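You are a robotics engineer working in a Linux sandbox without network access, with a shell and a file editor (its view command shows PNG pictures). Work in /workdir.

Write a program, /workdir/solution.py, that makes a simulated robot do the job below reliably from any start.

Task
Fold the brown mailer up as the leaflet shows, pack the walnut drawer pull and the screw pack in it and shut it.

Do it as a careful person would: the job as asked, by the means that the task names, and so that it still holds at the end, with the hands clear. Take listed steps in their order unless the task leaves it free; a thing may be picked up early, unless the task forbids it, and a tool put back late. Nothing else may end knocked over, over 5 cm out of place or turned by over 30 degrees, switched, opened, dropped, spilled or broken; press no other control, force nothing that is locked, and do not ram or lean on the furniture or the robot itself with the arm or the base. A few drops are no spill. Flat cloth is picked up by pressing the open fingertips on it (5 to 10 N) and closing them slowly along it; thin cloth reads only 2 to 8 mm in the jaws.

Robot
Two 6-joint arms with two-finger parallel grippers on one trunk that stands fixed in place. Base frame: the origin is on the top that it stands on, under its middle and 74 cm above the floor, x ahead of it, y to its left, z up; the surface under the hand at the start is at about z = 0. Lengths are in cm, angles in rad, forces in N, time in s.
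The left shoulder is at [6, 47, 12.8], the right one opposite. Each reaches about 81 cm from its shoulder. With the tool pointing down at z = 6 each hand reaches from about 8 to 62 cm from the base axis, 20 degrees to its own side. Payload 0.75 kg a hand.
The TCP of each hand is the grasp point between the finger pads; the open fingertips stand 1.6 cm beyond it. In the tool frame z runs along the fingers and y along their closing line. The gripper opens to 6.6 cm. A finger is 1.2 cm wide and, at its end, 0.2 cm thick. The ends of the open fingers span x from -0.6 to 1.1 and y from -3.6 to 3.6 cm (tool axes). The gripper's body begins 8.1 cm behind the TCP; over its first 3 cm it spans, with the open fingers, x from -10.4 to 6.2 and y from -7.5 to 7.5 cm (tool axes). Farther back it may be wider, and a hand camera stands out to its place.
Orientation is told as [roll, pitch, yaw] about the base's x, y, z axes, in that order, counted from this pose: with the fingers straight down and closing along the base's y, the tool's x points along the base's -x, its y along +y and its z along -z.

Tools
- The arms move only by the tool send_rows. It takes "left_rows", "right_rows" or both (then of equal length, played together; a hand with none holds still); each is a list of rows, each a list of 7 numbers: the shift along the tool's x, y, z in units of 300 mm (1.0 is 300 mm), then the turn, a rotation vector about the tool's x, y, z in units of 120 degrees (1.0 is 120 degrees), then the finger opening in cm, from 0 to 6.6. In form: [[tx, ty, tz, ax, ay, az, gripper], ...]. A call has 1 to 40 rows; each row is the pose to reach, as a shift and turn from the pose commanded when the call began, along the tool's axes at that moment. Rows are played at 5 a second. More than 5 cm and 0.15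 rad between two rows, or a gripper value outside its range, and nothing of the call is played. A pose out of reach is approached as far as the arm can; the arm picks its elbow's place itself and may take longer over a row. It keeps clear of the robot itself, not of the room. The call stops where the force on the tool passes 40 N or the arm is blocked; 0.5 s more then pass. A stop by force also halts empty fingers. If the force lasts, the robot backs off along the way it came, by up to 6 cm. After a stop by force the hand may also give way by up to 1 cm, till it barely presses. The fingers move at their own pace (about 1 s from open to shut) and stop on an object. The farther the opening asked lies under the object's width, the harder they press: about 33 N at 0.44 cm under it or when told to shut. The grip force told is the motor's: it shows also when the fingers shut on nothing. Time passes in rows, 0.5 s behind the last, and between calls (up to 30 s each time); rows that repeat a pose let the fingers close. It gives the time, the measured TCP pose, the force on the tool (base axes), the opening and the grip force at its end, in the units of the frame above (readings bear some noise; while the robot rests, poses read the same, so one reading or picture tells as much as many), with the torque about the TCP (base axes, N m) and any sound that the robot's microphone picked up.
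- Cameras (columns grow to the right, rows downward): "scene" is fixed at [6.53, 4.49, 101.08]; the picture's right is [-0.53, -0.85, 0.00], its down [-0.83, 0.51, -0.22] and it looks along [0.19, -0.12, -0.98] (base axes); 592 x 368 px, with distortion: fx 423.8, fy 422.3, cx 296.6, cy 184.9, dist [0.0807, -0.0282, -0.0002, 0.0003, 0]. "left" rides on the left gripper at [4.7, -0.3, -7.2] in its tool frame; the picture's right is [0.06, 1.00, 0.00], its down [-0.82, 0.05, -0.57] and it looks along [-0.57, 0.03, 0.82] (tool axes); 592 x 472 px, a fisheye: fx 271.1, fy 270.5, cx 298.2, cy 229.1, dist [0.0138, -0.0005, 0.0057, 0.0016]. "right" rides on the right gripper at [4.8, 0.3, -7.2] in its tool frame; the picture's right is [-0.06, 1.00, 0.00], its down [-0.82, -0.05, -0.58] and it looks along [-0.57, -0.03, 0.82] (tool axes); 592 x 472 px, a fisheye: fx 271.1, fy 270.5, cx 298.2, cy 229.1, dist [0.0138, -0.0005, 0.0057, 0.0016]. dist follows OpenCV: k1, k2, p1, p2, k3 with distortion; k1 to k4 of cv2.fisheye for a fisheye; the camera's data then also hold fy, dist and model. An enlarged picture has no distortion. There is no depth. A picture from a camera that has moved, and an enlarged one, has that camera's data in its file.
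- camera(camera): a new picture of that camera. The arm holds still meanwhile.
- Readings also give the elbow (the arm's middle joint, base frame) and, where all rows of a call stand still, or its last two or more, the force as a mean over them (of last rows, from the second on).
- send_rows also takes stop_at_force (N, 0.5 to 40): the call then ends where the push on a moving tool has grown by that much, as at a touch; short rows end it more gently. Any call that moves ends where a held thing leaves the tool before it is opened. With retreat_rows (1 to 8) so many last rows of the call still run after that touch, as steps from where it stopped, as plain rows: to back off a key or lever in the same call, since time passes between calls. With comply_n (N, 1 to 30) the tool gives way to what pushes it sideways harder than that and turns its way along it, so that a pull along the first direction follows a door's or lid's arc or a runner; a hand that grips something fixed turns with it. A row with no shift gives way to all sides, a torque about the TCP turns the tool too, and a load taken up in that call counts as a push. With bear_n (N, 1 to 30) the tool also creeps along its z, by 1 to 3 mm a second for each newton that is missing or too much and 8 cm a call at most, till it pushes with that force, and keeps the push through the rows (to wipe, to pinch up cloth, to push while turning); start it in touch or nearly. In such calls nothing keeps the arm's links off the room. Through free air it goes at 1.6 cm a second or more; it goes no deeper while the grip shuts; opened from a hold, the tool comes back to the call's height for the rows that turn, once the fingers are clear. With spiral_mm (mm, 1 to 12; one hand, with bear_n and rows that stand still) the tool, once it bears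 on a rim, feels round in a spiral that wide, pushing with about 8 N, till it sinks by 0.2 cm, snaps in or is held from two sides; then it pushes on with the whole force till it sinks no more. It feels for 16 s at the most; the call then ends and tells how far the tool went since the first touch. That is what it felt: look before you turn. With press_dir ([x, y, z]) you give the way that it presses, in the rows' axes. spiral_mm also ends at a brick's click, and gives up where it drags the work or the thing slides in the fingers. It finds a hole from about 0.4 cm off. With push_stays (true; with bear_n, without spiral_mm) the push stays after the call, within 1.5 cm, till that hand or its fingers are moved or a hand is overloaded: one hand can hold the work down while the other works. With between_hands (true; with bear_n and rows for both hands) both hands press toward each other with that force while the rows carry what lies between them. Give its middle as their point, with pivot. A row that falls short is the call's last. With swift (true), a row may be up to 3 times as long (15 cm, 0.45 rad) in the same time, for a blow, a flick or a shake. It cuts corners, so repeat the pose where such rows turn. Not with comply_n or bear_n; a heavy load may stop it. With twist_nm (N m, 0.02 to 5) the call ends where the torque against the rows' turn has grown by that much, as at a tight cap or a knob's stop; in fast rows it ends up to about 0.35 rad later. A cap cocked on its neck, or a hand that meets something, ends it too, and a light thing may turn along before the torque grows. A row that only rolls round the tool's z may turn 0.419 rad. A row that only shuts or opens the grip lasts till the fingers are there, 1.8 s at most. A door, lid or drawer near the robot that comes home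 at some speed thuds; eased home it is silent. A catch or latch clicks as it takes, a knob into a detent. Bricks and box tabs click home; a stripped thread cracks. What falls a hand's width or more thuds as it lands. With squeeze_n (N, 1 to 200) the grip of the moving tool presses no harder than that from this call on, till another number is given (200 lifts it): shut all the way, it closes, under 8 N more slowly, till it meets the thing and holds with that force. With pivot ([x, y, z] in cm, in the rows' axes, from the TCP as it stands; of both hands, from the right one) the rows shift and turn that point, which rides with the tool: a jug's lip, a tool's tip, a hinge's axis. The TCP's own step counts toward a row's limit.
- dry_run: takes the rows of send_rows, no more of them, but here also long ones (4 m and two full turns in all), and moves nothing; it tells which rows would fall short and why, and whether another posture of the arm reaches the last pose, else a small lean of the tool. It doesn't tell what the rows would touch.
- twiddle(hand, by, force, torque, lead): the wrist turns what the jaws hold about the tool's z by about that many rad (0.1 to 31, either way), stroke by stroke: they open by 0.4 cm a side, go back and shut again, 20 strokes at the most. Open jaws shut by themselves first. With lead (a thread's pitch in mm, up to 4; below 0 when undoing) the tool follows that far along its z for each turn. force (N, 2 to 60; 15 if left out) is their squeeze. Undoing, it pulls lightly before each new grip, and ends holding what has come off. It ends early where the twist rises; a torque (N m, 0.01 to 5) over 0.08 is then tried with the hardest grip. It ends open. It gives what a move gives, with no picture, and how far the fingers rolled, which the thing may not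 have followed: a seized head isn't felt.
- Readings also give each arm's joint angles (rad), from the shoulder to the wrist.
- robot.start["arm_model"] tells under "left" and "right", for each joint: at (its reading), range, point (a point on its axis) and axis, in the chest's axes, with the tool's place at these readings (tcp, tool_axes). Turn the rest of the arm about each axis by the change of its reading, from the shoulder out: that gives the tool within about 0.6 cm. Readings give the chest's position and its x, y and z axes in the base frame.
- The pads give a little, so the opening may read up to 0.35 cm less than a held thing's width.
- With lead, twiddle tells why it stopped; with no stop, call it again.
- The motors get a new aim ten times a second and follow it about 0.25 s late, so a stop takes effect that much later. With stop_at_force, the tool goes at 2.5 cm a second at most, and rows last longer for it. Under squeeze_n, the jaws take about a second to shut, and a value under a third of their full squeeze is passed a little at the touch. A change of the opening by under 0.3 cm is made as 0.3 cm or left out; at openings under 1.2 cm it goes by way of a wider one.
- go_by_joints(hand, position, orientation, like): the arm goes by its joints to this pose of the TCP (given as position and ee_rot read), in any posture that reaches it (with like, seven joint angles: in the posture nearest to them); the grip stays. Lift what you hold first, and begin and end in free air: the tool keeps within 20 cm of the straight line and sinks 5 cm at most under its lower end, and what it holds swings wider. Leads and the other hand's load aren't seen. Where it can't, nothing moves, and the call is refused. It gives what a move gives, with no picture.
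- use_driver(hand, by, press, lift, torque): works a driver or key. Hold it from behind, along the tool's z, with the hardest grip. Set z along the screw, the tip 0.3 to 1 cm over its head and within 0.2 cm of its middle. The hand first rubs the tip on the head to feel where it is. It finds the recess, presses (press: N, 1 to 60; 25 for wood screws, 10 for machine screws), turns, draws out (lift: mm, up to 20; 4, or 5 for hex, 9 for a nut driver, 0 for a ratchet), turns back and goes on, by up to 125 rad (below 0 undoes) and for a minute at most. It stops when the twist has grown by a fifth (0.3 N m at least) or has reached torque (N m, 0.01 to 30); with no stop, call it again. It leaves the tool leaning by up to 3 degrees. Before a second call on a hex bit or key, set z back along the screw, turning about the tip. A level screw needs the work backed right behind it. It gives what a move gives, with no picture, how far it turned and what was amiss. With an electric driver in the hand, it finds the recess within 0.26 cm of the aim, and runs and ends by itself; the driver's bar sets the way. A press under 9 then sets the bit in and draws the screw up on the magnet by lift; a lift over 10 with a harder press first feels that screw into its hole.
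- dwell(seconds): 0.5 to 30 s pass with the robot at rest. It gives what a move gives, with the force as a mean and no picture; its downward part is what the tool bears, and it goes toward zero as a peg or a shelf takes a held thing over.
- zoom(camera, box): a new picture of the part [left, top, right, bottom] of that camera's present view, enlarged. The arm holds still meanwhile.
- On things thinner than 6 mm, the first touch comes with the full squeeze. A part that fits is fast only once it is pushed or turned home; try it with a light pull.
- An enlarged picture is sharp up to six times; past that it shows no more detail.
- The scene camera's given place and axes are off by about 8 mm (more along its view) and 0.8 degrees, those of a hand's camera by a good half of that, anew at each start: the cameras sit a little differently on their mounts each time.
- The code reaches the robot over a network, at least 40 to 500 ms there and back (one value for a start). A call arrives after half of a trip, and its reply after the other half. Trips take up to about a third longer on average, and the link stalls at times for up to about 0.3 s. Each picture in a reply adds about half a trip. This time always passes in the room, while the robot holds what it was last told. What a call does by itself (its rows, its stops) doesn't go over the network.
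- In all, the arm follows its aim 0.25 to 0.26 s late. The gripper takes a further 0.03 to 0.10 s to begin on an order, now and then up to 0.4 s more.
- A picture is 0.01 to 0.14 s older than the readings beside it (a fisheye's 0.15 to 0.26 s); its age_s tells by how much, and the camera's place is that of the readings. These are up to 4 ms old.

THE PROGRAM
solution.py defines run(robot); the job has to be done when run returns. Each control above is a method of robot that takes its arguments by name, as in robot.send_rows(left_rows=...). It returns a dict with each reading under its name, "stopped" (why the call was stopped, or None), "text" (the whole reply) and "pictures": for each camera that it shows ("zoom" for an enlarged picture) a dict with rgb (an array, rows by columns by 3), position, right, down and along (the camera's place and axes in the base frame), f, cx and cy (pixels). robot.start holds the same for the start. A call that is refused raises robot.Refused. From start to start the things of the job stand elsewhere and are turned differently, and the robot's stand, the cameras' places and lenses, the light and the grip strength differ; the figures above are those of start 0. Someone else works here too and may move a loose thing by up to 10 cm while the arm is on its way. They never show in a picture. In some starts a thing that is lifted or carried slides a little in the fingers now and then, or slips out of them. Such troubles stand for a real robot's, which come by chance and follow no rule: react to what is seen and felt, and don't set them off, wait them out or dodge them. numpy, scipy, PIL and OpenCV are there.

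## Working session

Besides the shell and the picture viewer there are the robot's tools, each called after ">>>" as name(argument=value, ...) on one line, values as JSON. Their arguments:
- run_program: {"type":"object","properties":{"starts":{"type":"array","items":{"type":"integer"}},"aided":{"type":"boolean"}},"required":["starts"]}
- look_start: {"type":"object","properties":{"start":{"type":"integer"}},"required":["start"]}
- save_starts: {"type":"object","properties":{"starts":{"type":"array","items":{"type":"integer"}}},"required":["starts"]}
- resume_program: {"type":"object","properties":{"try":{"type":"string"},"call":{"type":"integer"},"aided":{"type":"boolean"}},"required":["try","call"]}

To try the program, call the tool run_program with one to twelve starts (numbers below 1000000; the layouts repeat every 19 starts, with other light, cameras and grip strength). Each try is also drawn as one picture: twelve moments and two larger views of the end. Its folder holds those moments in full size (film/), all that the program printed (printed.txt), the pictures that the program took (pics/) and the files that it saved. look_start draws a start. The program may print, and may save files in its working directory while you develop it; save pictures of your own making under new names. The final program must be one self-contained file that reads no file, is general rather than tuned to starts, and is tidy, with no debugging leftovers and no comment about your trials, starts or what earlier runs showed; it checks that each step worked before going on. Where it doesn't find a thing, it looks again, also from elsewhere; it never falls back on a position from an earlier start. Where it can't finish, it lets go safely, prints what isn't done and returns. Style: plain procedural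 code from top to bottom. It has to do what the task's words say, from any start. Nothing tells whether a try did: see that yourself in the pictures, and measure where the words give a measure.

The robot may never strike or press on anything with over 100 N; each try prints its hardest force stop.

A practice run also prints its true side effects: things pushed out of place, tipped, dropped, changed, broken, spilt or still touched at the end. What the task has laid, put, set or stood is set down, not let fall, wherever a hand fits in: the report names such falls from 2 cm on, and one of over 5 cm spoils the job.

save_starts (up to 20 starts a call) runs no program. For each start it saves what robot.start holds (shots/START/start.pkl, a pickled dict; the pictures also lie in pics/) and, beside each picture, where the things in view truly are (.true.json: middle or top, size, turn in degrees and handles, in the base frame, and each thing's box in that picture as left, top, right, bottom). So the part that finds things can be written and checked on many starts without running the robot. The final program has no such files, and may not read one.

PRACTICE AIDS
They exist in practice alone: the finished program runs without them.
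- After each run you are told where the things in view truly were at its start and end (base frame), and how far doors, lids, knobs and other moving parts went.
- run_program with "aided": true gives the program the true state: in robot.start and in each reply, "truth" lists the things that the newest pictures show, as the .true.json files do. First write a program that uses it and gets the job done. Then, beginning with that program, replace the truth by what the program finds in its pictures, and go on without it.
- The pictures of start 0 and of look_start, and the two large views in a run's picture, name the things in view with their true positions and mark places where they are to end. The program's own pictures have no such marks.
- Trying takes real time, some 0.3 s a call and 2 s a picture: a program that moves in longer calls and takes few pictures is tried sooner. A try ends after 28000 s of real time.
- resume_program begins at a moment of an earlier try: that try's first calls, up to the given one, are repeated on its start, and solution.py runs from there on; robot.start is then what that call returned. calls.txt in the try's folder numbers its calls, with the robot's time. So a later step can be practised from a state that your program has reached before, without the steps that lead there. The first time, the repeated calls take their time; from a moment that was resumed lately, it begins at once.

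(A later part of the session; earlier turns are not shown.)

```bash
cd /workdir && ls && wc -l src/*.py && cat src/a_base.py src/b_model.py
```

```text
__pycache__
bak
brief
dev
mk
pics
runs
see
shots
solution.py
src
st
start0
tmp
tr
  309 src/a_base.py
  149 src/b_model.py
  317 src/c_see.py
  524 src/d_fold.py
  167 src/e_pack.py
   58 src/f_run.py
 1524 total
"""Fold the brown mailer, pack the drawer pull and the screw pack in it, and shut it.

Lengths are in cm. The mailer's frame has its origin on the table under the middle of its
floor: u runs along its length to the right, v from the front wall to the lid, w upward.
"""
import re

import cv2
import numpy as np
from scipy.optimize import least_squares
from scipy.spatial.distance import cdist
from scipy.spatial.transform import Rotation

HANDS = ("left", "right")
SIDE = {"left": -1, "right": 1}
OTHER = {"left": "right", "right": "left"}
POLE_RADIUS = 4.0   # the room that the camera pole on the base axis needs
FREE_AHEAD = 42.0   # the table is used up to this x; the leaflet stands beyond it
TRIES = 4

JOB = {}    # the robot, its last reading and what is known of the room
ARM = {}    # for each hand: where it is meant to be, what it was told, its calibration
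BOX = {}    # the mailer's place and the angle of each crease


class Trouble(Exception):
    """Something keeps the job from going on."""


# ---------------------------------------------------------------- geometry

def unit(v):
    v = np.asarray(v, float)
    return v / np.linalg.norm(v, axis=-1, keepdims=True)


def rot_x(a):
    c, s = np.cos(a), np.sin(a)
    return np.array([[1, 0, 0], [0, c, -s], [0, s, c]])


def rot_y(a):
    c, s = np.cos(a), np.sin(a)
    return np.array([[c, 0, s], [0, 1, 0], [-s, 0, c]])


def rot_z(a):
    c, s = np.cos(a), np.sin(a)
    return np.array([[c, -s, 0], [s, c, 0], [0, 0, 1]])


def turn(vector):
    return cv2.Rodrigues(np.array(vector, float))[0]


def turn_vector(matrix):
    return Rotation.from_matrix(matrix).as_rotvec()


def climb(score, start, steps, halvings):
    """Change one number at a time for as long as the score grows, with ever smaller steps."""
    x, best = np.array(start, float), score(start)
    for size in 0.5 ** np.arange(halvings + 1):
        before = None
        while best != before:
            before = best
            for step in size * np.r_[np.diag(steps), -np.diag(steps)]:
                while (value := score(x + step)) > best:
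                    x, best = x + step, value
    return best, x


def wrap(angle):
    return (angle + np.pi) % (2 * np.pi) - np.pi


def between(first, last, share):
    return tuple(a + share * (b - a) for a, b in zip(first, last))


# ---------------------------------------------------------------- the arms

SHOULDER = {"left": np.array([6.0, 47.0, 12.8]), "right": np.array([6.0, -47.0, 12.8])}
JOINT_SIGN = {"left": np.array([-1, 1, 1, -1, 1, -1]), "right": np.ones(6)}
JOINT_LOW = np.array([-2.9, -1.7, 0.32, -2.9, -1.75, -2.9])
JOINT_HIGH = np.array([2.9, 1.15, 3.0, 2.9, 2.1, 2.9])
UPPER_ARM, FOREARM, HAND_LENGTH, ELBOW_KINK = 30.585, 30.0, 19.97, 0.196
FLANGE_TO_TOOL = np.array([[0, 0, 1], [0, 1, 0], [-1, 0, 0.0]])
TOOL_DOWN = np.diag([-1.0, 1.0, -1.0])
TIP = np.array([0.25, 0.0, 1.6])                       # between the fingertips, tool axes
OPEN = 6.6
STRAIGHT = 0.22                                        # a wrist that is bent less than this
SAG = np.array([0, 2.55, 2.05, 12, 6, 20]) * 1e-3      # rad that a joint gives for each N m
DRAG = np.array([2.3, 2.3, 2.3, 1.0, 2.0, 3.5]) * 1e-3  # rad that an unloaded joint trails
STIFFNESS = np.array([45, 265, 235, 80, 120, 30])       # N m for each rad


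def links(hand, q):
    """The TCP's pose, and a point and the axis of each joint."""
    waist = rot_z(q[0])
    upper = waist @ rot_y(q[1] + ELBOW_KINK - np.pi / 2)
    fore = upper @ rot_y(q[2] - ELBOW_KINK) @ rot_x(q[3])
    flange = fore @ rot_y(q[4]) @ rot_x(q[5])
    elbow = SHOULDER[hand] + upper[:, 0] * UPPER_ARM
    wrist = elbow + fore[:, 0] * FOREARM
    points = np.array([SHOULDER[hand], SHOULDER[hand], elbow, wrist, wrist, wrist])
    axes = np.array([[0, 0, 1], waist[:, 1], waist[:, 1], fore[:, 0], fore[:, 1], flange[:, 0]])
    return wrist + flange[:, 0] * HAND_LENGTH, flange @ FLANGE_TO_TOOL, points, axes


def tip_pose(hand, q):
    tcp, R = links(hand, q)[:2]
    return tcp + R @ TIP, R


def joints_for(hand, tip, R, near=None, wrist=1):
    """The joint angles that bring the fingertips to a pose, the wrist bent down (1), up (-1) or as in `near`."""
    w = tip - R @ TIP - R[:, 2] * HAND_LENGTH - SHOULDER[hand]
    waist = np.arctan2(w[1], w[0])
    bend = np.arccos(np.clip((w @ w - UPPER_ARM ** 2 - FOREARM ** 2) / (2 * UPPER_ARM * FOREARM), -1, 1))
    rise = np.arctan2(w[2], np.hypot(w[0], w[1]))
    rise += np.arctan2(FOREARM * np.sin(bend), UPPER_ARM + FOREARM * np.cos(bend))
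    M = (rot_z(waist) @ rot_y(bend - rise)).T @ R @ FLANGE_TO_TOOL.T
    a, b, c = np.arctan2(M[1, 0], -M[2, 0]), np.arccos(np.clip(M[0, 0], -1, 1)), np.arctan2(M[0, 1], M[0, 2])
    arm = [waist, np.pi / 2 - ELBOW_KINK - rise, bend + ELBOW_KINK]
    both = np.array([arm + [a, b, c], arm + [wrap(a + np.pi), -b, wrap(c + np.pi)]])
    return both[int(wrist < 0) if near is None else np.argmin(np.abs(both - near).sum(1))]


def weight_torques(hand, q):
    _, R, points, axes = links(hand, q)
    masses = ((0.8, (points[1] + points[2]) / 2, 2), (0.9, (points[2] + points[3]) / 2, 3),
              (0.85, points[3] + R @ [-1.0, 0, 10], 6))
    torques = np.zeros(6)
    for mass, middle, n in masses:
        lever = middle - points[:n]
        torques[:n] += 0.0981 * mass * (lever[:, 0] * axes[:n, 1] - lever[:, 1] * axes[:n, 0])
    return torques


def lead_for(hand, q, push):
    """How far the motors must be told beyond q for the fingertips to push with that force."""
    tcp, R, points, axes = links(hand, q)
    return np.cross(axes, tcp + R @ TIP - points) @ push / 100 / STIFFNESS


def command_for(hand, q, way, lead=0.0):
    """What the motors must be told for the joints to come to rest at q, moving in the sense `way`."""
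    give = SAG * weight_torques(hand, q) - lead
    return q - ARM[hand]["offset"] - give + way * (DRAG + 0.62 * np.abs(give))


def read_joints(hand):
    reading = JOB["reading"]
    near = np.array(reading[hand + "_joint angles"])[[0, 1, 3, 4, 5, 6]] * JOINT_SIGN[hand]
    if abs(near[4]) < 0.3:
        return near
    R = Rotation.from_euler("xyz", reading[hand + "_ee_rot"]).as_matrix() @ TOOL_DOWN
    return joints_for(hand, reading[hand + "_position"] + R @ TIP, R, near)


def where(hand):
    """The fingertips' true pose."""
    return tip_pose(hand, read_joints(hand) + ARM[hand]["offset"])


def opening(hand):
    return JOB["reading"][hand + "_gripper_width"]


def state_of(hand):
    return ARM[hand]["q"], ARM[hand]["grip"], ARM[hand]["push"]


def take_reading(reply):
    JOB["reading"] = reply
    JOB["heard"] += reply["text"].count("click")


def adopt_pose(hand):
    """Carry on from where the arm is, after a call that ended elsewhere than planned."""
    arm = ARM[hand]
    arm["q"] = read_joints(hand) + arm["offset"]
    arm.update(told=links(hand, command_for(hand, arm["q"], np.zeros(6)))[:2], push=np.zeros(3))


def jump(hand, q):
    """Go by the joints through free air. This also makes the commanded pose exactly known."""
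    arm = ARM[hand]
    way = np.clip((q - arm["q"]) / 0.01, -1, 1)
    command = command_for(hand, q, way)
    tcp, R = links(hand, command)[:2]
    reply = JOB["robot"].go_by_joints(
        hand=hand, position=tcp.tolist(), like=np.insert(command * JOINT_SIGN[hand], 2, 0).tolist(),
        orientation=Rotation.from_matrix(R @ TOOL_DOWN).as_euler("xyz").tolist())
    take_reading(reply)
    arm.update(q=q, way=way, told=(tcp, R))
    if reply["stopped"]:
        adopt_pose(hand)


def row_for(hand, origin, q, grip, push):
    arm, (tcp0, R0) = ARM[hand], origin
    lead = lead_for(hand, q, push)
    change = q + lead - arm["q"] - lead_for(hand, arm["q"], arm["push"])
    way = np.clip(arm["way"] + change / 0.002, -1, 1)
    tcp, R = links(hand, command_for(hand, q, way, lead))[:2]
    arm.update(q=q, way=way, grip=grip, push=push, told=(tcp, R))
    return np.r_[R0.T @ (tcp - tcp0) / 30, turn_vector(R0.T @ R) / np.radians(120), round(grip, 3)].tolist()


def play(tracks):
    """Send equally long lists of (joints, opening, push), one entry a row. False if they were cut short.

    With the wrist straight the force reading means nothing, so such stretches are crossed by the joints.
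    Card that gives way between the fingers counts as a lost hold, which matters only when carrying.
    A hand that only holds something down takes up its push again with the next rows.
    """
    stops = 0
    while any(tracks.values()):
        count = 40
        for hand, track in tracks.items():
            straight = [abs(q[4]) < STRAIGHT for q, _, _ in track[:-1]] + [False]
            beyond = straight.index(False)
            if beyond or track[0][0][4] * ARM[hand]["q"][4] < 0:
                jump(hand, track[beyond][0])
                track[:beyond] = [track[beyond]] * beyond
            count = min(count, (straight + [True]).index(True, beyond))
        origins, before = {hand: ARM[hand]["told"] for hand in tracks}, {hand: state_of(hand) for hand in tracks}
        reply = JOB["robot"].send_rows(**{hand + "_rows": [row_for(hand, origins[hand], *entry) for entry in track[:count]]
                                          for hand, track in tracks.items()})
        take_reading(reply)
        if not reply["stopped"] and "out of reach" not in reply["text"]:
            tracks = {hand: track[count:] for hand, track in tracks.items()}
            continue
        for hand in HANDS:
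            adopt_pose(hand)
        stops += 1
        if any(arm["busy"] in GOODS for arm in ARM.values()) or "left the tool" not in reply["text"] or stops > 8:
            for hand, (q, _, push) in before.items():
                if push.any() and np.allclose(q, tracks[hand][-1][0]):
                    ARM[hand].update(q=q, push=push)
            return False
        count = int((re.findall(r"row (\d+)", reply["text"]) + [count])[0]) - 1
        tracks = {hand: [between(state_of(hand), track[count], share) for share in (0.4, 0.75)] + track[count:]
                  for hand, track in tracks.items()}
    return True


def to(hand, tip=None, R=None, grip=None, finger=0, speed=8.0, wrist=0, wait=0, push=(0, 0, 0)):
    """A way point for `move`. A pose or grip left out stays; speed is in cm/s, wait in rows, push in N.

    With finger = 1 or -1, `tip` is the place for the fingertip on that side of the tool's y.
    With wrist = 1 or -1 the arm goes by its joints to that posture, else the hand goes straight.
    """
    return {hand: dict(tip=tip, R=R, grip=grip, finger=finger, speed=speed, wrist=wrist, wait=wait,
                       push=np.array(push, float))}


def leg(hand, states, goal):
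    """The joints on the way to one way point, the share of the time at which each is passed,
    the opening at the end, and the rows that it needs."""
    q0, grip0, push0 = states[hand]
    p0, R0 = tip_pose(hand, q0)
    grip = grip0 if goal["grip"] is None else float(np.clip(goal["grip"], 0, OPEN))
    R1 = R0 if goal["R"] is None else goal["R"]
    p1 = p0 if goal["tip"] is None else goal["tip"] - goal["finger"] * grip / 2 * R1[:, 1]
    if goal["wrist"]:
        qs = free_path(hand, states, joints_for(hand, p1, R1, wrist=goal["wrist"]), max(grip, grip0))
    else:
        spin, qs = turn_vector(R1 @ R0.T), [q0]
        for t in np.linspace(0, 1, 13)[1:]:
            qs.append(joints_for(hand, p0 + t * (p1 - p0), turn(t * spin) @ R0, qs[-1]))
        qs = np.array(qs)
    steps = np.abs(np.diff(qs, axis=0)).max(1)
    if steps.max() > 1.5 or (qs < np.minimum(JOINT_LOW, q0) - 0.1).any() or (qs > np.maximum(JOINT_HIGH, q0) + 0.1).any():
        raise Trouble(f"the {hand} arm cannot follow its path")
    poses = [tip_pose(hand, q) for q in qs]
    rows = np.cumsum([0] + [max(5 * np.linalg.norm(b[0] - a[0]) / goal["speed"], np.linalg.norm(b[1] - a[1]) / 0.165,
                                step / 0.2, 1e-6) for a, b, step in zip(poses, poses[1:], steps)])
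    needed = max(rows[-1] + np.linalg.norm(goal["push"] - push0) / 8, abs(grip - grip0) / 1.3, 1)
    return qs, rows / rows[-1], grip, int(np.ceil(needed - 0.02))


def move(*points):
    """Pass through way points; two joined with | are reached together. False if the move was cut short."""
    tracks = {hand: [state_of(hand)] for hand in HANDS}
    for point in points:
        legs = {h: leg(h, {k: track[-1] for k, track in tracks.items()}, goal) for h, goal in point.items()}
        n = max(rows for *_, rows in legs.values())
        shares = np.minimum(np.arange(1, n + max(goal["wait"] for goal in point.values()) + 1) / n, 1)
        for h in HANDS:
            state = _, grip0, push0 = tracks[h][-1]
            for t in shares:
                if h in point:
                    qs, times, grip, _ = legs[h]
                    q = np.array([np.interp(t, times, joint) for joint in qs.T])
                    state = q, *between((grip0, push0), (grip, point[h]["push"]), t)
                tracks[h].append(state)
    return play({h: tracks[h][1:] for h in HANDS if ARM[h]["push"].any() or any(h in point for point in points)})


def pointing(along, camera_side=None, closing=None):
    """Tool axes with the fingers along a direction and the camera, or the closing line, toward another."""
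    z = unit(along)
    y = unit(np.cross(z, camera_side) if closing is None else closing - z * np.dot(closing, z))
    return np.column_stack([np.cross(y, z), y, z])


# ---------------------------------------------------------------- the mailer's panels

UP = np.array([0.0, 0.0, 1.0])
CARD = 0.3
PLACE = ("x", "y", "yaw")
WORK_PLACE = (18.0, 0.0, -np.pi / 2)

# name: (the panel that it hangs on, the way out from its crease, the crease's distance, its outline when flat)
PANELS = {
    "floor": (None, (0, 0), 0, [(-9.32, -5.15), (9.32, -5.15), (9.32, 5.15), (-9.32, 5.15)]),
    "front wall": ("floor", (0, -1), 5.15, [(-9, -5.15), (-9, -10.42), (-1.1, -10.42), (-0.78, -9.64), (0, -9.32),
                                            (0.78, -9.64), (1.1, -10.42), (9, -10.42), (9, -5.15)]),
    "back wall": ("floor", (0, 1), 5.15, [(9, 5.15), (9, 10.45), (-9, 10.45), (-9, 5.15)]),
    "lid": ("back wall", (0, 1), 10.45, [(8.22, 10.45), (8.22, 20.41), (-8.22, 20.41), (-8.22, 10.45)]),
    "tuck flap": ("lid", (0, 1), 20.41, [(7.7, 20.41), (7.7, 23), (7.44, 24.06), (6.66, 24.84), (5.6, 25.1),
                                         (-5.6, 25.1), (-6.66, 24.84), (-7.44, 24.06), (-7.7, 23), (-7.7, 20.41)])}
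for side, s in SIDE.items():
    for name, parent, crease, outline in (
            ("front ear", "front wall", 9.0, [(9, -10.22), (11.2, -10.07), (13.66, -8.63), (13.66, -5.88), (13.28, -5.49), (9, -5.49)]),
            ("back ear", "back wall", 9.0, [(9, 5.49), (13.28, 5.49), (13.66, 5.88), (13.66, 8.63), (11.2, 10.07), (9, 10.22)]),
            ("lid wing", "lid", 8.22, [(8.22, 10.75), (9.65, 11.23), (10.6, 12.03), (12.55, 14.95), (12.55, 18.2), (8.22, 19.78)]),
            ("outer wall", "floor", 9.32, [(9.32, -5.28), (14.63, -5.28), (14.63, 5.28), (9.32, 5.28)]),
            ("wall top", side + " outer wall", 14.63, [(14.63, -4.88), (15.31, -4.84), (15.31, 4.84), (14.63, 4.88)]),
            ("inner wall", side + " wall top", 15.31, [(15.31, -4.84), (20.3, -4.54), (20.3, -1.03), (20.6, -0.75), (20.6, 0.75),
                                                       (20.3, 1.03), (20.3, 4.54), (15.31, 4.84)])):
        PANELS[f"{side} {name}"] = (parent, (s, 0), crease, [(s * u, v) for u, v in outline[::s]])


def rim_of(outline):
    sides = zip(outline, outline[1:] + outline[:1])
    return np.concatenate([np.linspace(a, b, int(np.hypot(*np.subtract(a, b)) / 0.5) + 1, endpoint=False) for a, b in sides])


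RIMS = [rim_of(outline) for *_, outline in PANELS.values()]
OWNER = np.repeat(np.arange(len(RIMS)), [len(rim) for rim in RIMS])                 # the panel of each rim point
NEXT = np.concatenate([np.roll(np.flatnonzero(OWNER == k), -1) for k in range(len(RIMS))])
PANEL_MAP = np.full((600, 600), -1, np.int16)                                       # the blank, in mm about its middle
for number, rim in enumerate(RIMS):
    cv2.fillPoly(PANEL_MAP, [np.round(10 * rim + 300).astype(np.int32)], number)


def panel_at(flat_points):
    cells = np.clip(np.round(10 * flat_points + 300), 0, 599).astype(int)
    return PANEL_MAP[cells[:, 1], cells[:, 0]]


FLAT_RIM = np.concatenate(RIMS)
BEYOND = panel_at((FLAT_RIM + FLAT_RIM[NEXT]) / 2 + unit(FLAT_RIM[NEXT] - FLAT_RIM)[:, ::-1] * [0.12, -0.12])


def box_place():
    return np.array([BOX[key] for key in PLACE])


def placed(place):
    return BOX | dict(zip(PLACE, place))


def way(u, v, w):
    """A direction of the mailer's frame in the base frame."""
    return rot_z(BOX["yaw"]) @ np.array([u, v, w], float)


def at(u, v, w):
    """A point of the mailer's frame in the base frame."""
    return np.array([BOX["x"], BOX["y"], 0]) + way(u, v, w)


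def panel_frame(name, state):
    """The turn and shift that take points (u, v, height over the card's middle) of a flat panel to their place."""
    parent, (a, b), crease, _ = PANELS[name]
    if parent is None:
        return rot_z(state["yaw"]), np.array([state["x"], state["y"], CARD / 2])
    R, shift = panel_frame(parent, state)
    fold, hinge = turn(np.radians(state[name]) * np.array([b, -a, 0])), crease * np.array([a, b, 0])
    return R @ fold, shift + R @ (hinge - fold @ hinge)


def on(name, along, out, inside=0.0, angle=None):
    """The place on a panel that lies so far along and out from its crease, if the crease had that angle."""
    _, (a, b), crease, _ = PANELS[name]
    R, shift = panel_frame(name, BOX if angle is None else BOX | {name: angle})
    return shift + R @ [a * (crease + out) + abs(b) * along, b * (crease + out) + abs(a) * along, inside]


def reaching(hand, rise, swing=0.0, roll=0.0):
    """Tool axes for a hand that comes from its own side, `rise` degrees from above and `swing` degrees
    from the front. Without roll one finger is over the other and the camera is toward the lid."""
    s, rise, swing = SIDE[hand], np.radians(rise), np.radians(swing)
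    along = way(-s * np.cos(rise) * np.cos(swing), np.cos(rise) * np.sin(swing), -np.sin(rise))
    return pointing(along, way(s * np.sin(swing), np.cos(swing), 0)) @ rot_z(s * np.radians(roll))


def finger_toward(R, direction):
    return np.sign(R[:, 1] @ direction)


def tilted(R, angle):
    """Tool axes leaned toward the mailer's front by that many degrees."""
    return turn(np.radians(angle) * way(1, 0, 0)) @ R


def card_points(state):
    """The rim points of all panels."""
    frames = [panel_frame(name, state) for name in PANELS]
    return np.concatenate([rim @ R[:, :2].T + shift for rim, (R, shift) in zip(RIMS, frames)])


# ---------------------------------------------------------------- ways through free air

def hand_balls(hand, q, grip):
    """Middles and radii of balls that cover a hand."""
    balls = [(4.7, 0, -8, 2.2), (-8.5, 0, -11.8, 3.5), (-4.5, 0, -11.8, 3.3), (0, 0, -14, 3.6), (0, 0, -20, 4)]
    for f in (-1, 1):
        balls += [(0.25, f * grip / 2, 1, 0.7), (0, f * (grip / 2 + 0.7), -1.5, 1.5), (0, f * (grip / 2 + 1), -4.5, 2.6),
                  (0, f * 6, -8.6, 2.3), (0, f * 2.5, -8.6, 2.6)]
    balls, (tcp, R) = np.array(balls), links(hand, q)[:2]
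    return tcp + balls[:, :3] @ R.T, balls[:, 3]


def free_path(hand, states, goal, grip):
    """Joints from here to a goal. The arm draws back as far as it must to keep clear of everything."""
    start, card = states[hand][0], card_points(BOX)[::3]
    others, other_radii = hand_balls(OTHER[hand], *states[OTHER[hand]][:2])

    def room(q):
        middles, radii = hand_balls(hand, q, grip)
        x, y, z = middles.T
        gaps = [z, cdist(middles, card).min(1), (cdist(middles, others) - other_radii).min(1) - 1,
                np.hypot(x, y) - POLE_RADIUS, FREE_AHEAD + 0.5 * z - x]
        return np.minimum(np.min(gaps - radii, axis=1), 4.0)

    best = None
    for share, back in [(0, 0)] + [(share, back) for share in (0.12, 0.25, 0.4, 0.6, 0.8, 1) for back in (0, 1)]:
        a, b = start.copy(), goal.copy()
        for q in (a, b):
            q[:3] += share * ([SIDE[hand] * 0.8 if back else q[0], -0.9, 1.9] - q[:3])
        qs = np.concatenate([np.linspace(start, a, 6)[:-1], np.linspace(a, b, 17), np.linspace(b, goal, 6)[1:]])
        gaps = np.array([room(q) for q in qs])
        gone = np.r_[0, np.cumsum(np.abs(np.diff(qs, axis=0)) @ [4, 4, 3, 1.5, 2, 0.7])][:, None]
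        wanted = np.minimum(np.minimum(gaps[0] + gone, gaps[-1] + gone[-1] - gone), 4.0)
        cost = np.max(wanted - gaps) + 1.5 * share
        if best is None or cost < best[0]:
            best = cost, qs
        if best[0] < 1.5 * share + 0.2:
            break
    return best[1]
```

```bash
cd /workdir && cat src/c_see.py
```

```text
# ---------------------------------------------------------------- cameras

def project(camera, points):
    q = (points - camera["position"]) @ camera["axes"].T
    model, k = camera.get("model"), camera.get("dist")
    if model == "fisheye":
        r = np.hypot(q[..., 0], q[..., 1]) + 1e-9
        t = np.arctan2(r, q[..., 2])
        scale = t * (1 + k[0] * t ** 2 + k[1] * t ** 4 + k[2] * t ** 6 + k[3] * t ** 8) / r
    else:
        scale = 1 / np.maximum(q[..., 2], 1e-3)
        if model == "radial":
            r2 = np.minimum((q[..., 0] ** 2 + q[..., 1] ** 2) * scale ** 2, 1.5)
            scale = scale * (1 + k[0] * r2 + k[1] * r2 ** 2 + k[4] * r2 ** 3)
    return np.clip(np.stack([camera["cx"] + camera["f"] * scale * q[..., 0],
                             camera["cy"] + camera.get("fy", camera["f"]) * scale * q[..., 1]], -1), -9999, 9999)


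def rays(camera, pixels):
    xy = (np.asarray(pixels, float) - [camera["cx"], camera["cy"]]) / [camera["f"], camera.get("fy", camera["f"])]
    model, k = camera.get("model"), camera.get("dist")
    t = d = np.linalg.norm(xy, axis=-1, keepdims=True) + 1e-9
    for _ in range(8):
        if model == "fisheye":
            t = d / (1 + k[0] * t ** 2 + k[1] * t ** 4 + k[2] * t ** 6 + k[3] * t ** 8)
        elif model == "radial":
            t = d / (1 + k[0] * t ** 2 + k[1] * t ** 4 + k[4] * t ** 6)
    if model != "fisheye":
        t = np.arctan(t)
    return np.concatenate([xy / d * np.sin(t), np.cos(t)], -1) @ camera["axes"]


def sample(image, pixels):
    cells = pixels.astype(np.float32).reshape(-1, pixels.shape[-2], 2)
    return cv2.remap(image, cells, None, cv2.INTER_LINEAR, borderValue=0).reshape(pixels.shape[:-1])


def shifted(camera, change):
    """The camera moved by change[:3] and turned by change[3:], in base axes."""
    return dict(camera, position=camera["position"] + change[:3], axes=camera["axes"] @ turn(change[3:]).T)


def corrected(camera, errors):
    """A camera's true place, given the six errors of its mount and, on a hand, the six of the arm's joints."""
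    place, axes = camera["given"]
    tcp, R = np.zeros(3), np.eye(3)
    if camera["name"] in HANDS:
        tcp, R = links(camera["name"], camera["joints"] + errors[6:])[:2]
    return dict(camera, position=tcp + R @ (place + errors[:3]), axes=axes @ turn(errors[3:6]).T @ R.T)


def develop(name, picture):
    """Add a picture's true camera place, and its colours as measured against the bare table."""
    place, axes = np.array(picture["position"], float), np.array([picture["right"], picture["down"], picture["along"]])
    camera = dict(picture, name=name, given=(place, axes))
    if name in HANDS:
        tcp, R = links(name, read_joints(name))[:2]
        camera.update(joints=read_joints(name), given=(R.T @ (place - tcp), axes @ R))
    camera = corrected(camera, JOB["errors"][name])
    rgb = cv2.GaussianBlur(picture["rgb"].astype(np.float32), (0, 0), 0.7)
    table = project(camera, np.array([(x, y, 0) for x in range(-4, 44) for y in range(-44, 45)]))
    colours = np.column_stack([sample(channel, table) for channel in cv2.split(rgb)])
    grey = colours[(colours.min(1) > 45) & (colours[:, 0] < 1.3 * colours[:, 2])]
    if len(grey) > 50:
        JOB["table"][name] = np.median(grey[grey[:, 1] >= np.median(grey[:, 1])], axis=0)
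    red, green, blue = cv2.split(rgb / JOB["table"].get(name, np.float32(130)))
    light, warm = (red + green + blue) / 3, np.log((red + 0.04) / (blue + 0.04))
    card = ((warm > 0.27) & (light > 0.12)).astype(np.float32) - ((warm <= 0.27) & (light > 0.45))
    return dict(camera, light=light, warm=warm, tint=red - blue, card=card, hue=np.log((red + 0.04) / (green + 0.04)) - 0.42 * warm)


def look(name):
    return develop(name, JOB["robot"].camera(camera=name)["pictures"][name])


def look_closely(name, points):
    """An enlarged picture that holds these points, at no finer a scale than keeps its edges crisp."""
    camera = dict(JOB["cameras"][name], joints=read_joints(name) if name in HANDS else None)
    pixels, size = project(corrected(camera, JOB["errors"][name]), points), camera["rgb"].shape[1::-1]
    margin = 0.12 * np.ptp(pixels, axis=0).max()
    low = np.clip(pixels.min(0) - margin, 0, np.subtract(size, 60))
    high = np.clip(pixels.max(0) + margin, low + 60, size)
    picture = JOB["robot"].zoom(camera=name, box=[int(x) for x in (*low, *high)])["pictures"]["zoom"]
    k = min(pixel_size(picture) / 0.085, 1)
    return develop(name, dict(picture, rgb=cv2.resize(picture["rgb"], None, fx=k, fy=k, interpolation=cv2.INTER_AREA),
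                              f=k * picture["f"], cx=k * (picture["cx"] + 0.5) - 0.5, cy=k * (picture["cy"] + 0.5) - 0.5))


# ---------------------------------------------------------------- the mailer in pictures

def silhouette(camera, points):
    mask = np.zeros(camera["card"].shape, np.float32)
    corners = np.round(8 * project(camera, points)).astype(np.int32)
    for k in range(len(PANELS)):
        cv2.fillPoly(mask, [corners[OWNER == k]], 1, shift=3)
    return mask


def cover(cameras, state):
    """How much more card than table the pictures show where the mailer would be, in square cm."""
    points = card_points(state)
    return sum(np.vdot(silhouette(camera, points), camera["card"]) * pixel_size(camera) ** 2 for camera in cameras)


def pixel_size(camera):
    return np.linalg.norm(np.subtract(camera["position"], [*WORK_PLACE[:2], 0])) / camera["f"]


def expected_edges(camera, state):
    """The stretches of rim and crease that a camera should see: their numbers, pixels, the way across
    them, their length in pixels, and whether they stand against the background (which is then ahead)."""
    points = card_points(state)
    middles, shown = (points + points[NEXT]) / 2, np.ones(len(points), bool)
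    for k, name in enumerate(PANELS):
        R, shift = panel_frame(name, state)
        eye, flat = (camera["position"] - shift) @ R, (middles - shift) @ R
        behind = np.flatnonzero(flat[:, 2] * np.sign(eye[2]) < -0.1)
        crossing = flat[behind] + (eye - flat[behind]) * flat[behind, 2:] / (flat[behind, 2:] - eye[2])
        shown[behind[panel_at(crossing[:, :2]) == k]] = False
    folded = np.array([abs(state.get(name, 0)) > 25 for name in PANELS])
    numbers = np.flatnonzero(shown & ((BEYOND < 0) | ((BEYOND < OWNER) & folded[OWNER])))
    first, last = project(camera, points[numbers]), project(camera, points[NEXT[numbers]])
    pixels, across = (first + last) / 2, unit((last - first)[:, ::-1] * [1, -1] + 1e-9)
    inner, outer = sample(silhouette(camera, points), np.array([pixels - 3 * across, pixels + 3 * across]))
    across[inner < outer] *= -1
    return numbers, pixels, across, np.linalg.norm(last - first, axis=1), np.minimum(inner, outer) < 0.5


def contrast(camera, pixels, across, outer, steps):
    """The picture's values across each edge, and its contrast over four pixels at each of the steps."""
    lines = pixels[:, None] + steps[:, None] * across[:, None]
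    values = np.where(outer[:, None], sample(camera["tint"], lines), sample(camera["light"], lines))
    card = sample(camera["card"], lines)
    drop = (values[:, :-8] - values[:, 8:]) / (np.maximum(values[:, :-8], values[:, 8:]).clip(0) + 0.06)
    known = np.minimum(np.abs(card[:, :-8]), np.abs(card[:, 8:])) > 0.5
    return values, known, np.where(outer[:, None], drop * (card[:, 8:] < 0), 1.6 * np.abs(drop)) * known * (card[:, :-8] > 0)


def agreement(cameras, state):
    """How well the pictures bear out a state of the mailer, by its cover and its edges."""
    total = cover(cameras, state)
    for camera in cameras:
        _, pixels, across, lengths, outer = expected_edges(camera, state)
        _, known, strength = contrast(camera, pixels, across, outer, np.arange(-3, 3.1, 0.5))
        total += 2 * pixel_size(camera) * (lengths * known.any(1)) @ (np.clip(strength.max(1) / 0.4, 0, 1) - 0.5)
    return total


def find_edges(camera, reach):
    """Where the mailer's edges show, within `reach` pixels of where they are expected, and how many should."""
    numbers, pixels, across, lengths, outer = expected_edges(camera, BOX)
    steps = np.arange(-reach - 2, reach + 2.1, 0.5)
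    values, known, strength = contrast(camera, pixels, across, outer, steps)
    best = strength.argmax(1)
    peak = (values[:, 3:-5] - values[:, 5:-3]) ** 2 * (np.abs(np.arange(strength.shape[1]) - best[:, None]) <= 5)
    points, normals = card_points(BOX)[numbers], np.array([panel_frame(name, BOX)[0][:, 2] for name in PANELS])
    face = project(camera, points + CARD / 2 * normals[OWNER[numbers]]) - project(camera, points)
    offset = peak @ steps[4:-4] / (peak.sum(1) + 1e-9) - outer * np.abs(np.sum(face * across, 1))
    good = (strength.max(1) > 0.3) & (best > 0) & (best < strength.shape[1] - 1) & (lengths > 0.1 / pixel_size(camera))
    edges = numbers, pixels + offset[:, None] * across, across * np.where(outer, 1, 0.6)[:, None]
    return tuple(part[good] for part in edges), known[:, known.shape[1] // 2].sum()


def edge_misses(camera, edges, points):
    numbers, found, across = edges
    return np.sum((project(camera, (points[numbers] + points[NEXT[numbers]]) / 2) - found) * across, 1)


def fit_box(cameras, names):
    """Fit the mailer's place and the angles of these creases to pictures. False if they don't bear it out.

    The other raised creases and the cameras are allowed some play, which is not kept.
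    """
    believed, keys = dict(BOX), PLACE + names
    for _ in range(2):
        for name in names:
            states = [BOX | {name: BOX[name] + change} for change in range(-120, 121, 3) if -50 < BOX[name] + change < 120]
            states = [state for state in states if card_points(state)[:, 2].min() > -0.6] or [BOX]
            BOX.update(max(states, key=lambda state: agreement(cameras, state) - 0.05 * abs(state[name] - believed[name])))
        BOX.update(zip(keys, climb(lambda x: agreement(cameras, BOX | dict(zip(keys, x))), [BOX[key] for key in keys],
                                   [0.6, 0.6, 0.05] + [3] * len(names), 1)[1]))
    heights = card_points(BOX)[:, 2]
    others = {name: BOX[name] for k, name in enumerate(PANELS) if name not in names and heights[OWNER == k].max() > 2}
    keys, spread = keys + tuple(others), np.r_[1, 1, 0.1, [10] * len(names), [2] * len(others)]
    play_of = np.array([[(0.15 if camera["name"] in HANDS else 0.04) / pixel_size(camera)] for camera in cameras])
    start, z = np.array([BOX[key] for key in keys]), np.zeros(len(keys) + 2 * len(cameras))
    for reach in (6, 4, 4):
        found = [find_edges(camera, reach) for camera in cameras]

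        def misses(z):
            points = card_points(BOX | dict(zip(keys, start + spread * z[:len(keys)])))
            slips = play_of * z[len(keys):].reshape(-1, 2)
            return np.concatenate([2 * z] + [edge_misses(camera, edges, points) + edges[2] @ slip
                                             for camera, (edges, _), slip in zip(cameras, found, slips)])

        z = least_squares(misses, z, loss="cauchy", f_scale=reach / 3, max_nfev=15).x
        BOX.update(zip(keys, start + spread * z[:len(keys)]))
    BOX.update(others)
    return np.sum(np.abs(misses(z)[len(z):]) < 1.5) > max(60, 0.38 * sum(count for _, count in found))


def find_box(cameras, turns):
    """Search the table for the mailer, trying that many headings."""
    starts = [box_place() + [0, 0, 2 * np.pi * k / turns] for k in range(turns)]
    tries = [climb(lambda place: cover(cameras, placed(place)), start, [4, 4, 0.25], 4) for start in starts]
    x, y, yaw = max(tries, key=lambda result: result[0])[1]
    BOX.update(x=x, y=y, yaw=wrap(yaw))


def lookout(hand, swing=0.0, **how):
    """The way point from which a hand's camera overlooks the work place."""
    s, spin = SIDE[hand], rot_z(-SIDE[hand] * np.radians(swing))
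    tip = [WORK_PLACE[0] + 3, 0, 0] + spin @ [0, -s * 19, 28]
    return to(hand, tip, spin @ pointing([0, s * 0.6, -1], [0, -s, 0]), OPEN, speed=20, wait=1, **how)


def idle_hands():
    return [hand for hand in HANDS if not ARM[hand]["busy"]]


def withdraw(but=None, swing=0):
    """Send the idle hands to their lookouts."""
    for hand in idle_hands():
        point = lookout(hand, swing, wrist=1)
        if hand != but and np.linalg.norm(point[hand]["tip"] - where(hand)[0]) > 1:
            move(point)


def inspect(*names):
    """Look at the mailer, from elsewhere if need be, and note its place and the angles of these creases."""
    believed = dict(BOX)
    for attempt, swing in enumerate((0, 0, -25, 20)):
        withdraw(swing=swing)
        BOX.update(believed)
        if attempt:
            find_box([look(name) for name in ("scene", *idle_hands())], 12)
        if fit_box([look_closely(name, card_points(BOX)) for name in ("scene", *idle_hands())], names):
            return
    raise Trouble("the mailer is not to be made out")


# ---------------------------------------------------------------- calibration

def trace_blank(camera):
    """Follow the flat blank's edge in a picture whose camera is only roughly known. None if it doesn't fit."""
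    points, change = card_points(BOX), np.zeros(6)
    for reach in (32, 24, 16, 10, 6, 4, 4):
        edges, _ = find_edges(shifted(camera, change), reach)
        if len(edges[0]) < 50:
            return None
        firm = (1 + reach / 4) * np.repeat([0.3, 10], 3)
        change = least_squares(lambda c: np.r_[edge_misses(shifted(camera, c), edges, points), firm * c], change,
                               loss="soft_l1" if reach > 10 else "cauchy", f_scale=max(0.5, reach / 10), max_nfev=30).x
    close = np.abs(edge_misses(shifted(camera, change), edges, points)) < 1
    return tuple(part[close] for part in edges) if close.mean() > 0.7 else None


def view_weight(camera, edges):
    """Turns a view's misses into six numbers of unit spread, allowing for the play in the arm."""
    play_of = np.repeat([0.06, 0.002], 3) * (1 if camera["name"] in HANDS else 0.2)
    points = card_points(BOX)
    slopes = [edge_misses(shifted(camera, change), edges, points) - edge_misses(camera, edges, points) for change in np.diag(play_of)]
    _, strength, directions = np.linalg.svd(slopes, full_matrices=False)
    return directions / np.sqrt(strength ** 2 + 0.6 ** 2)[:, None]


def calibrate(surveys):
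    """Solve for the errors of cameras and joints, and for the blank's place in each survey. False if they don't fit."""
    of_hand = [0.4, 0.4, 0.4, 0.01, 0.01, 0.01, 0.015, 0.01, 0.01, 0.04, 0.04, 0.05]
    spread = np.r_[[1.0] * 3, [0.015] * 3, of_hand, of_hand, [5, 5, 0.2] * len(surveys)]

    def unpacked(z):
        x = z * spread
        places = [place + change for (place, _), change in zip(surveys, x[30:].reshape(-1, 3))]
        return {"scene": x[:6], "left": x[6:18], "right": x[18:30]}, places

    def misses(z):
        (errors, places), out = unpacked(z), [z]
        for place, (_, views) in zip(places, surveys):
            points = card_points(placed(place))
            out += [weight @ edge_misses(corrected(camera, errors[camera["name"]]), edges, points) for camera, edges, weight in views]
        return np.concatenate(out)

    z = least_squares(misses, np.zeros(len(spread)), loss="soft_l1", f_scale=2.0, max_nfev=25).x
    if np.mean(np.abs(misses(z)[len(z):])) > 2:
        return False
    JOB["errors"], places = unpacked(z)
    BOX.update(placed(places[-1]))
    for hand, arm in ARM.items():
        arm.update(q=arm["q"] + JOB["errors"][hand][6:] - arm["offset"], offset=JOB["errors"][hand][6:])
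    return True


def survey():
    """Find the flat blank, then show it to every camera from several sides to calibrate them and the arms."""
    for swing in (0, -25, 20):
        move(lookout("left", swing) | lookout("right", swing))
        overview = [look(name) for name in ("scene", *HANDS)]
        find_box(overview + overview[:1], 12)
        middle = np.clip(at(0, 5, 0), [19, -12, 0], [30, 12, 0])
        cameras = overview[1:] + [look_closely("scene", card_points(BOX))]
        for out, up, lean_in, lean_ahead, roll in ((15, 13, 0.1, 0.0, 0.0), (13, 10, 0.3, -0.4, 1.1), (9, 9, 0.65, 0.0, 0.2),
                                                   (13, 12, 0.3, 0.3, -1.1), (14, 8, 0.2, -0.35, -0.4)):
            point = {}
            for hand, s in SIDE.items():
                R = pointing([lean_ahead, s * lean_in, -1], [0, -s, 0]) @ rot_z(s * roll)
                point |= to(hand, middle + [0, -s * out, up], R, speed=18, wrist=1, wait=1)
            move(point)
            cameras += [look(hand) for hand in HANDS]
        views = [(camera, edges, view_weight(camera, edges)) for camera in cameras if (edges := trace_blank(camera))]
        surveys = JOB["surveys"] + [(box_place(), views)]
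        if all(sum(camera["name"] == hand for camera, _, _ in views) >= 3 for hand in HANDS) and calibrate(surveys):
            JOB["surveys"] = surveys
            return
    raise Trouble("the flat mailer is not to be made out")
```

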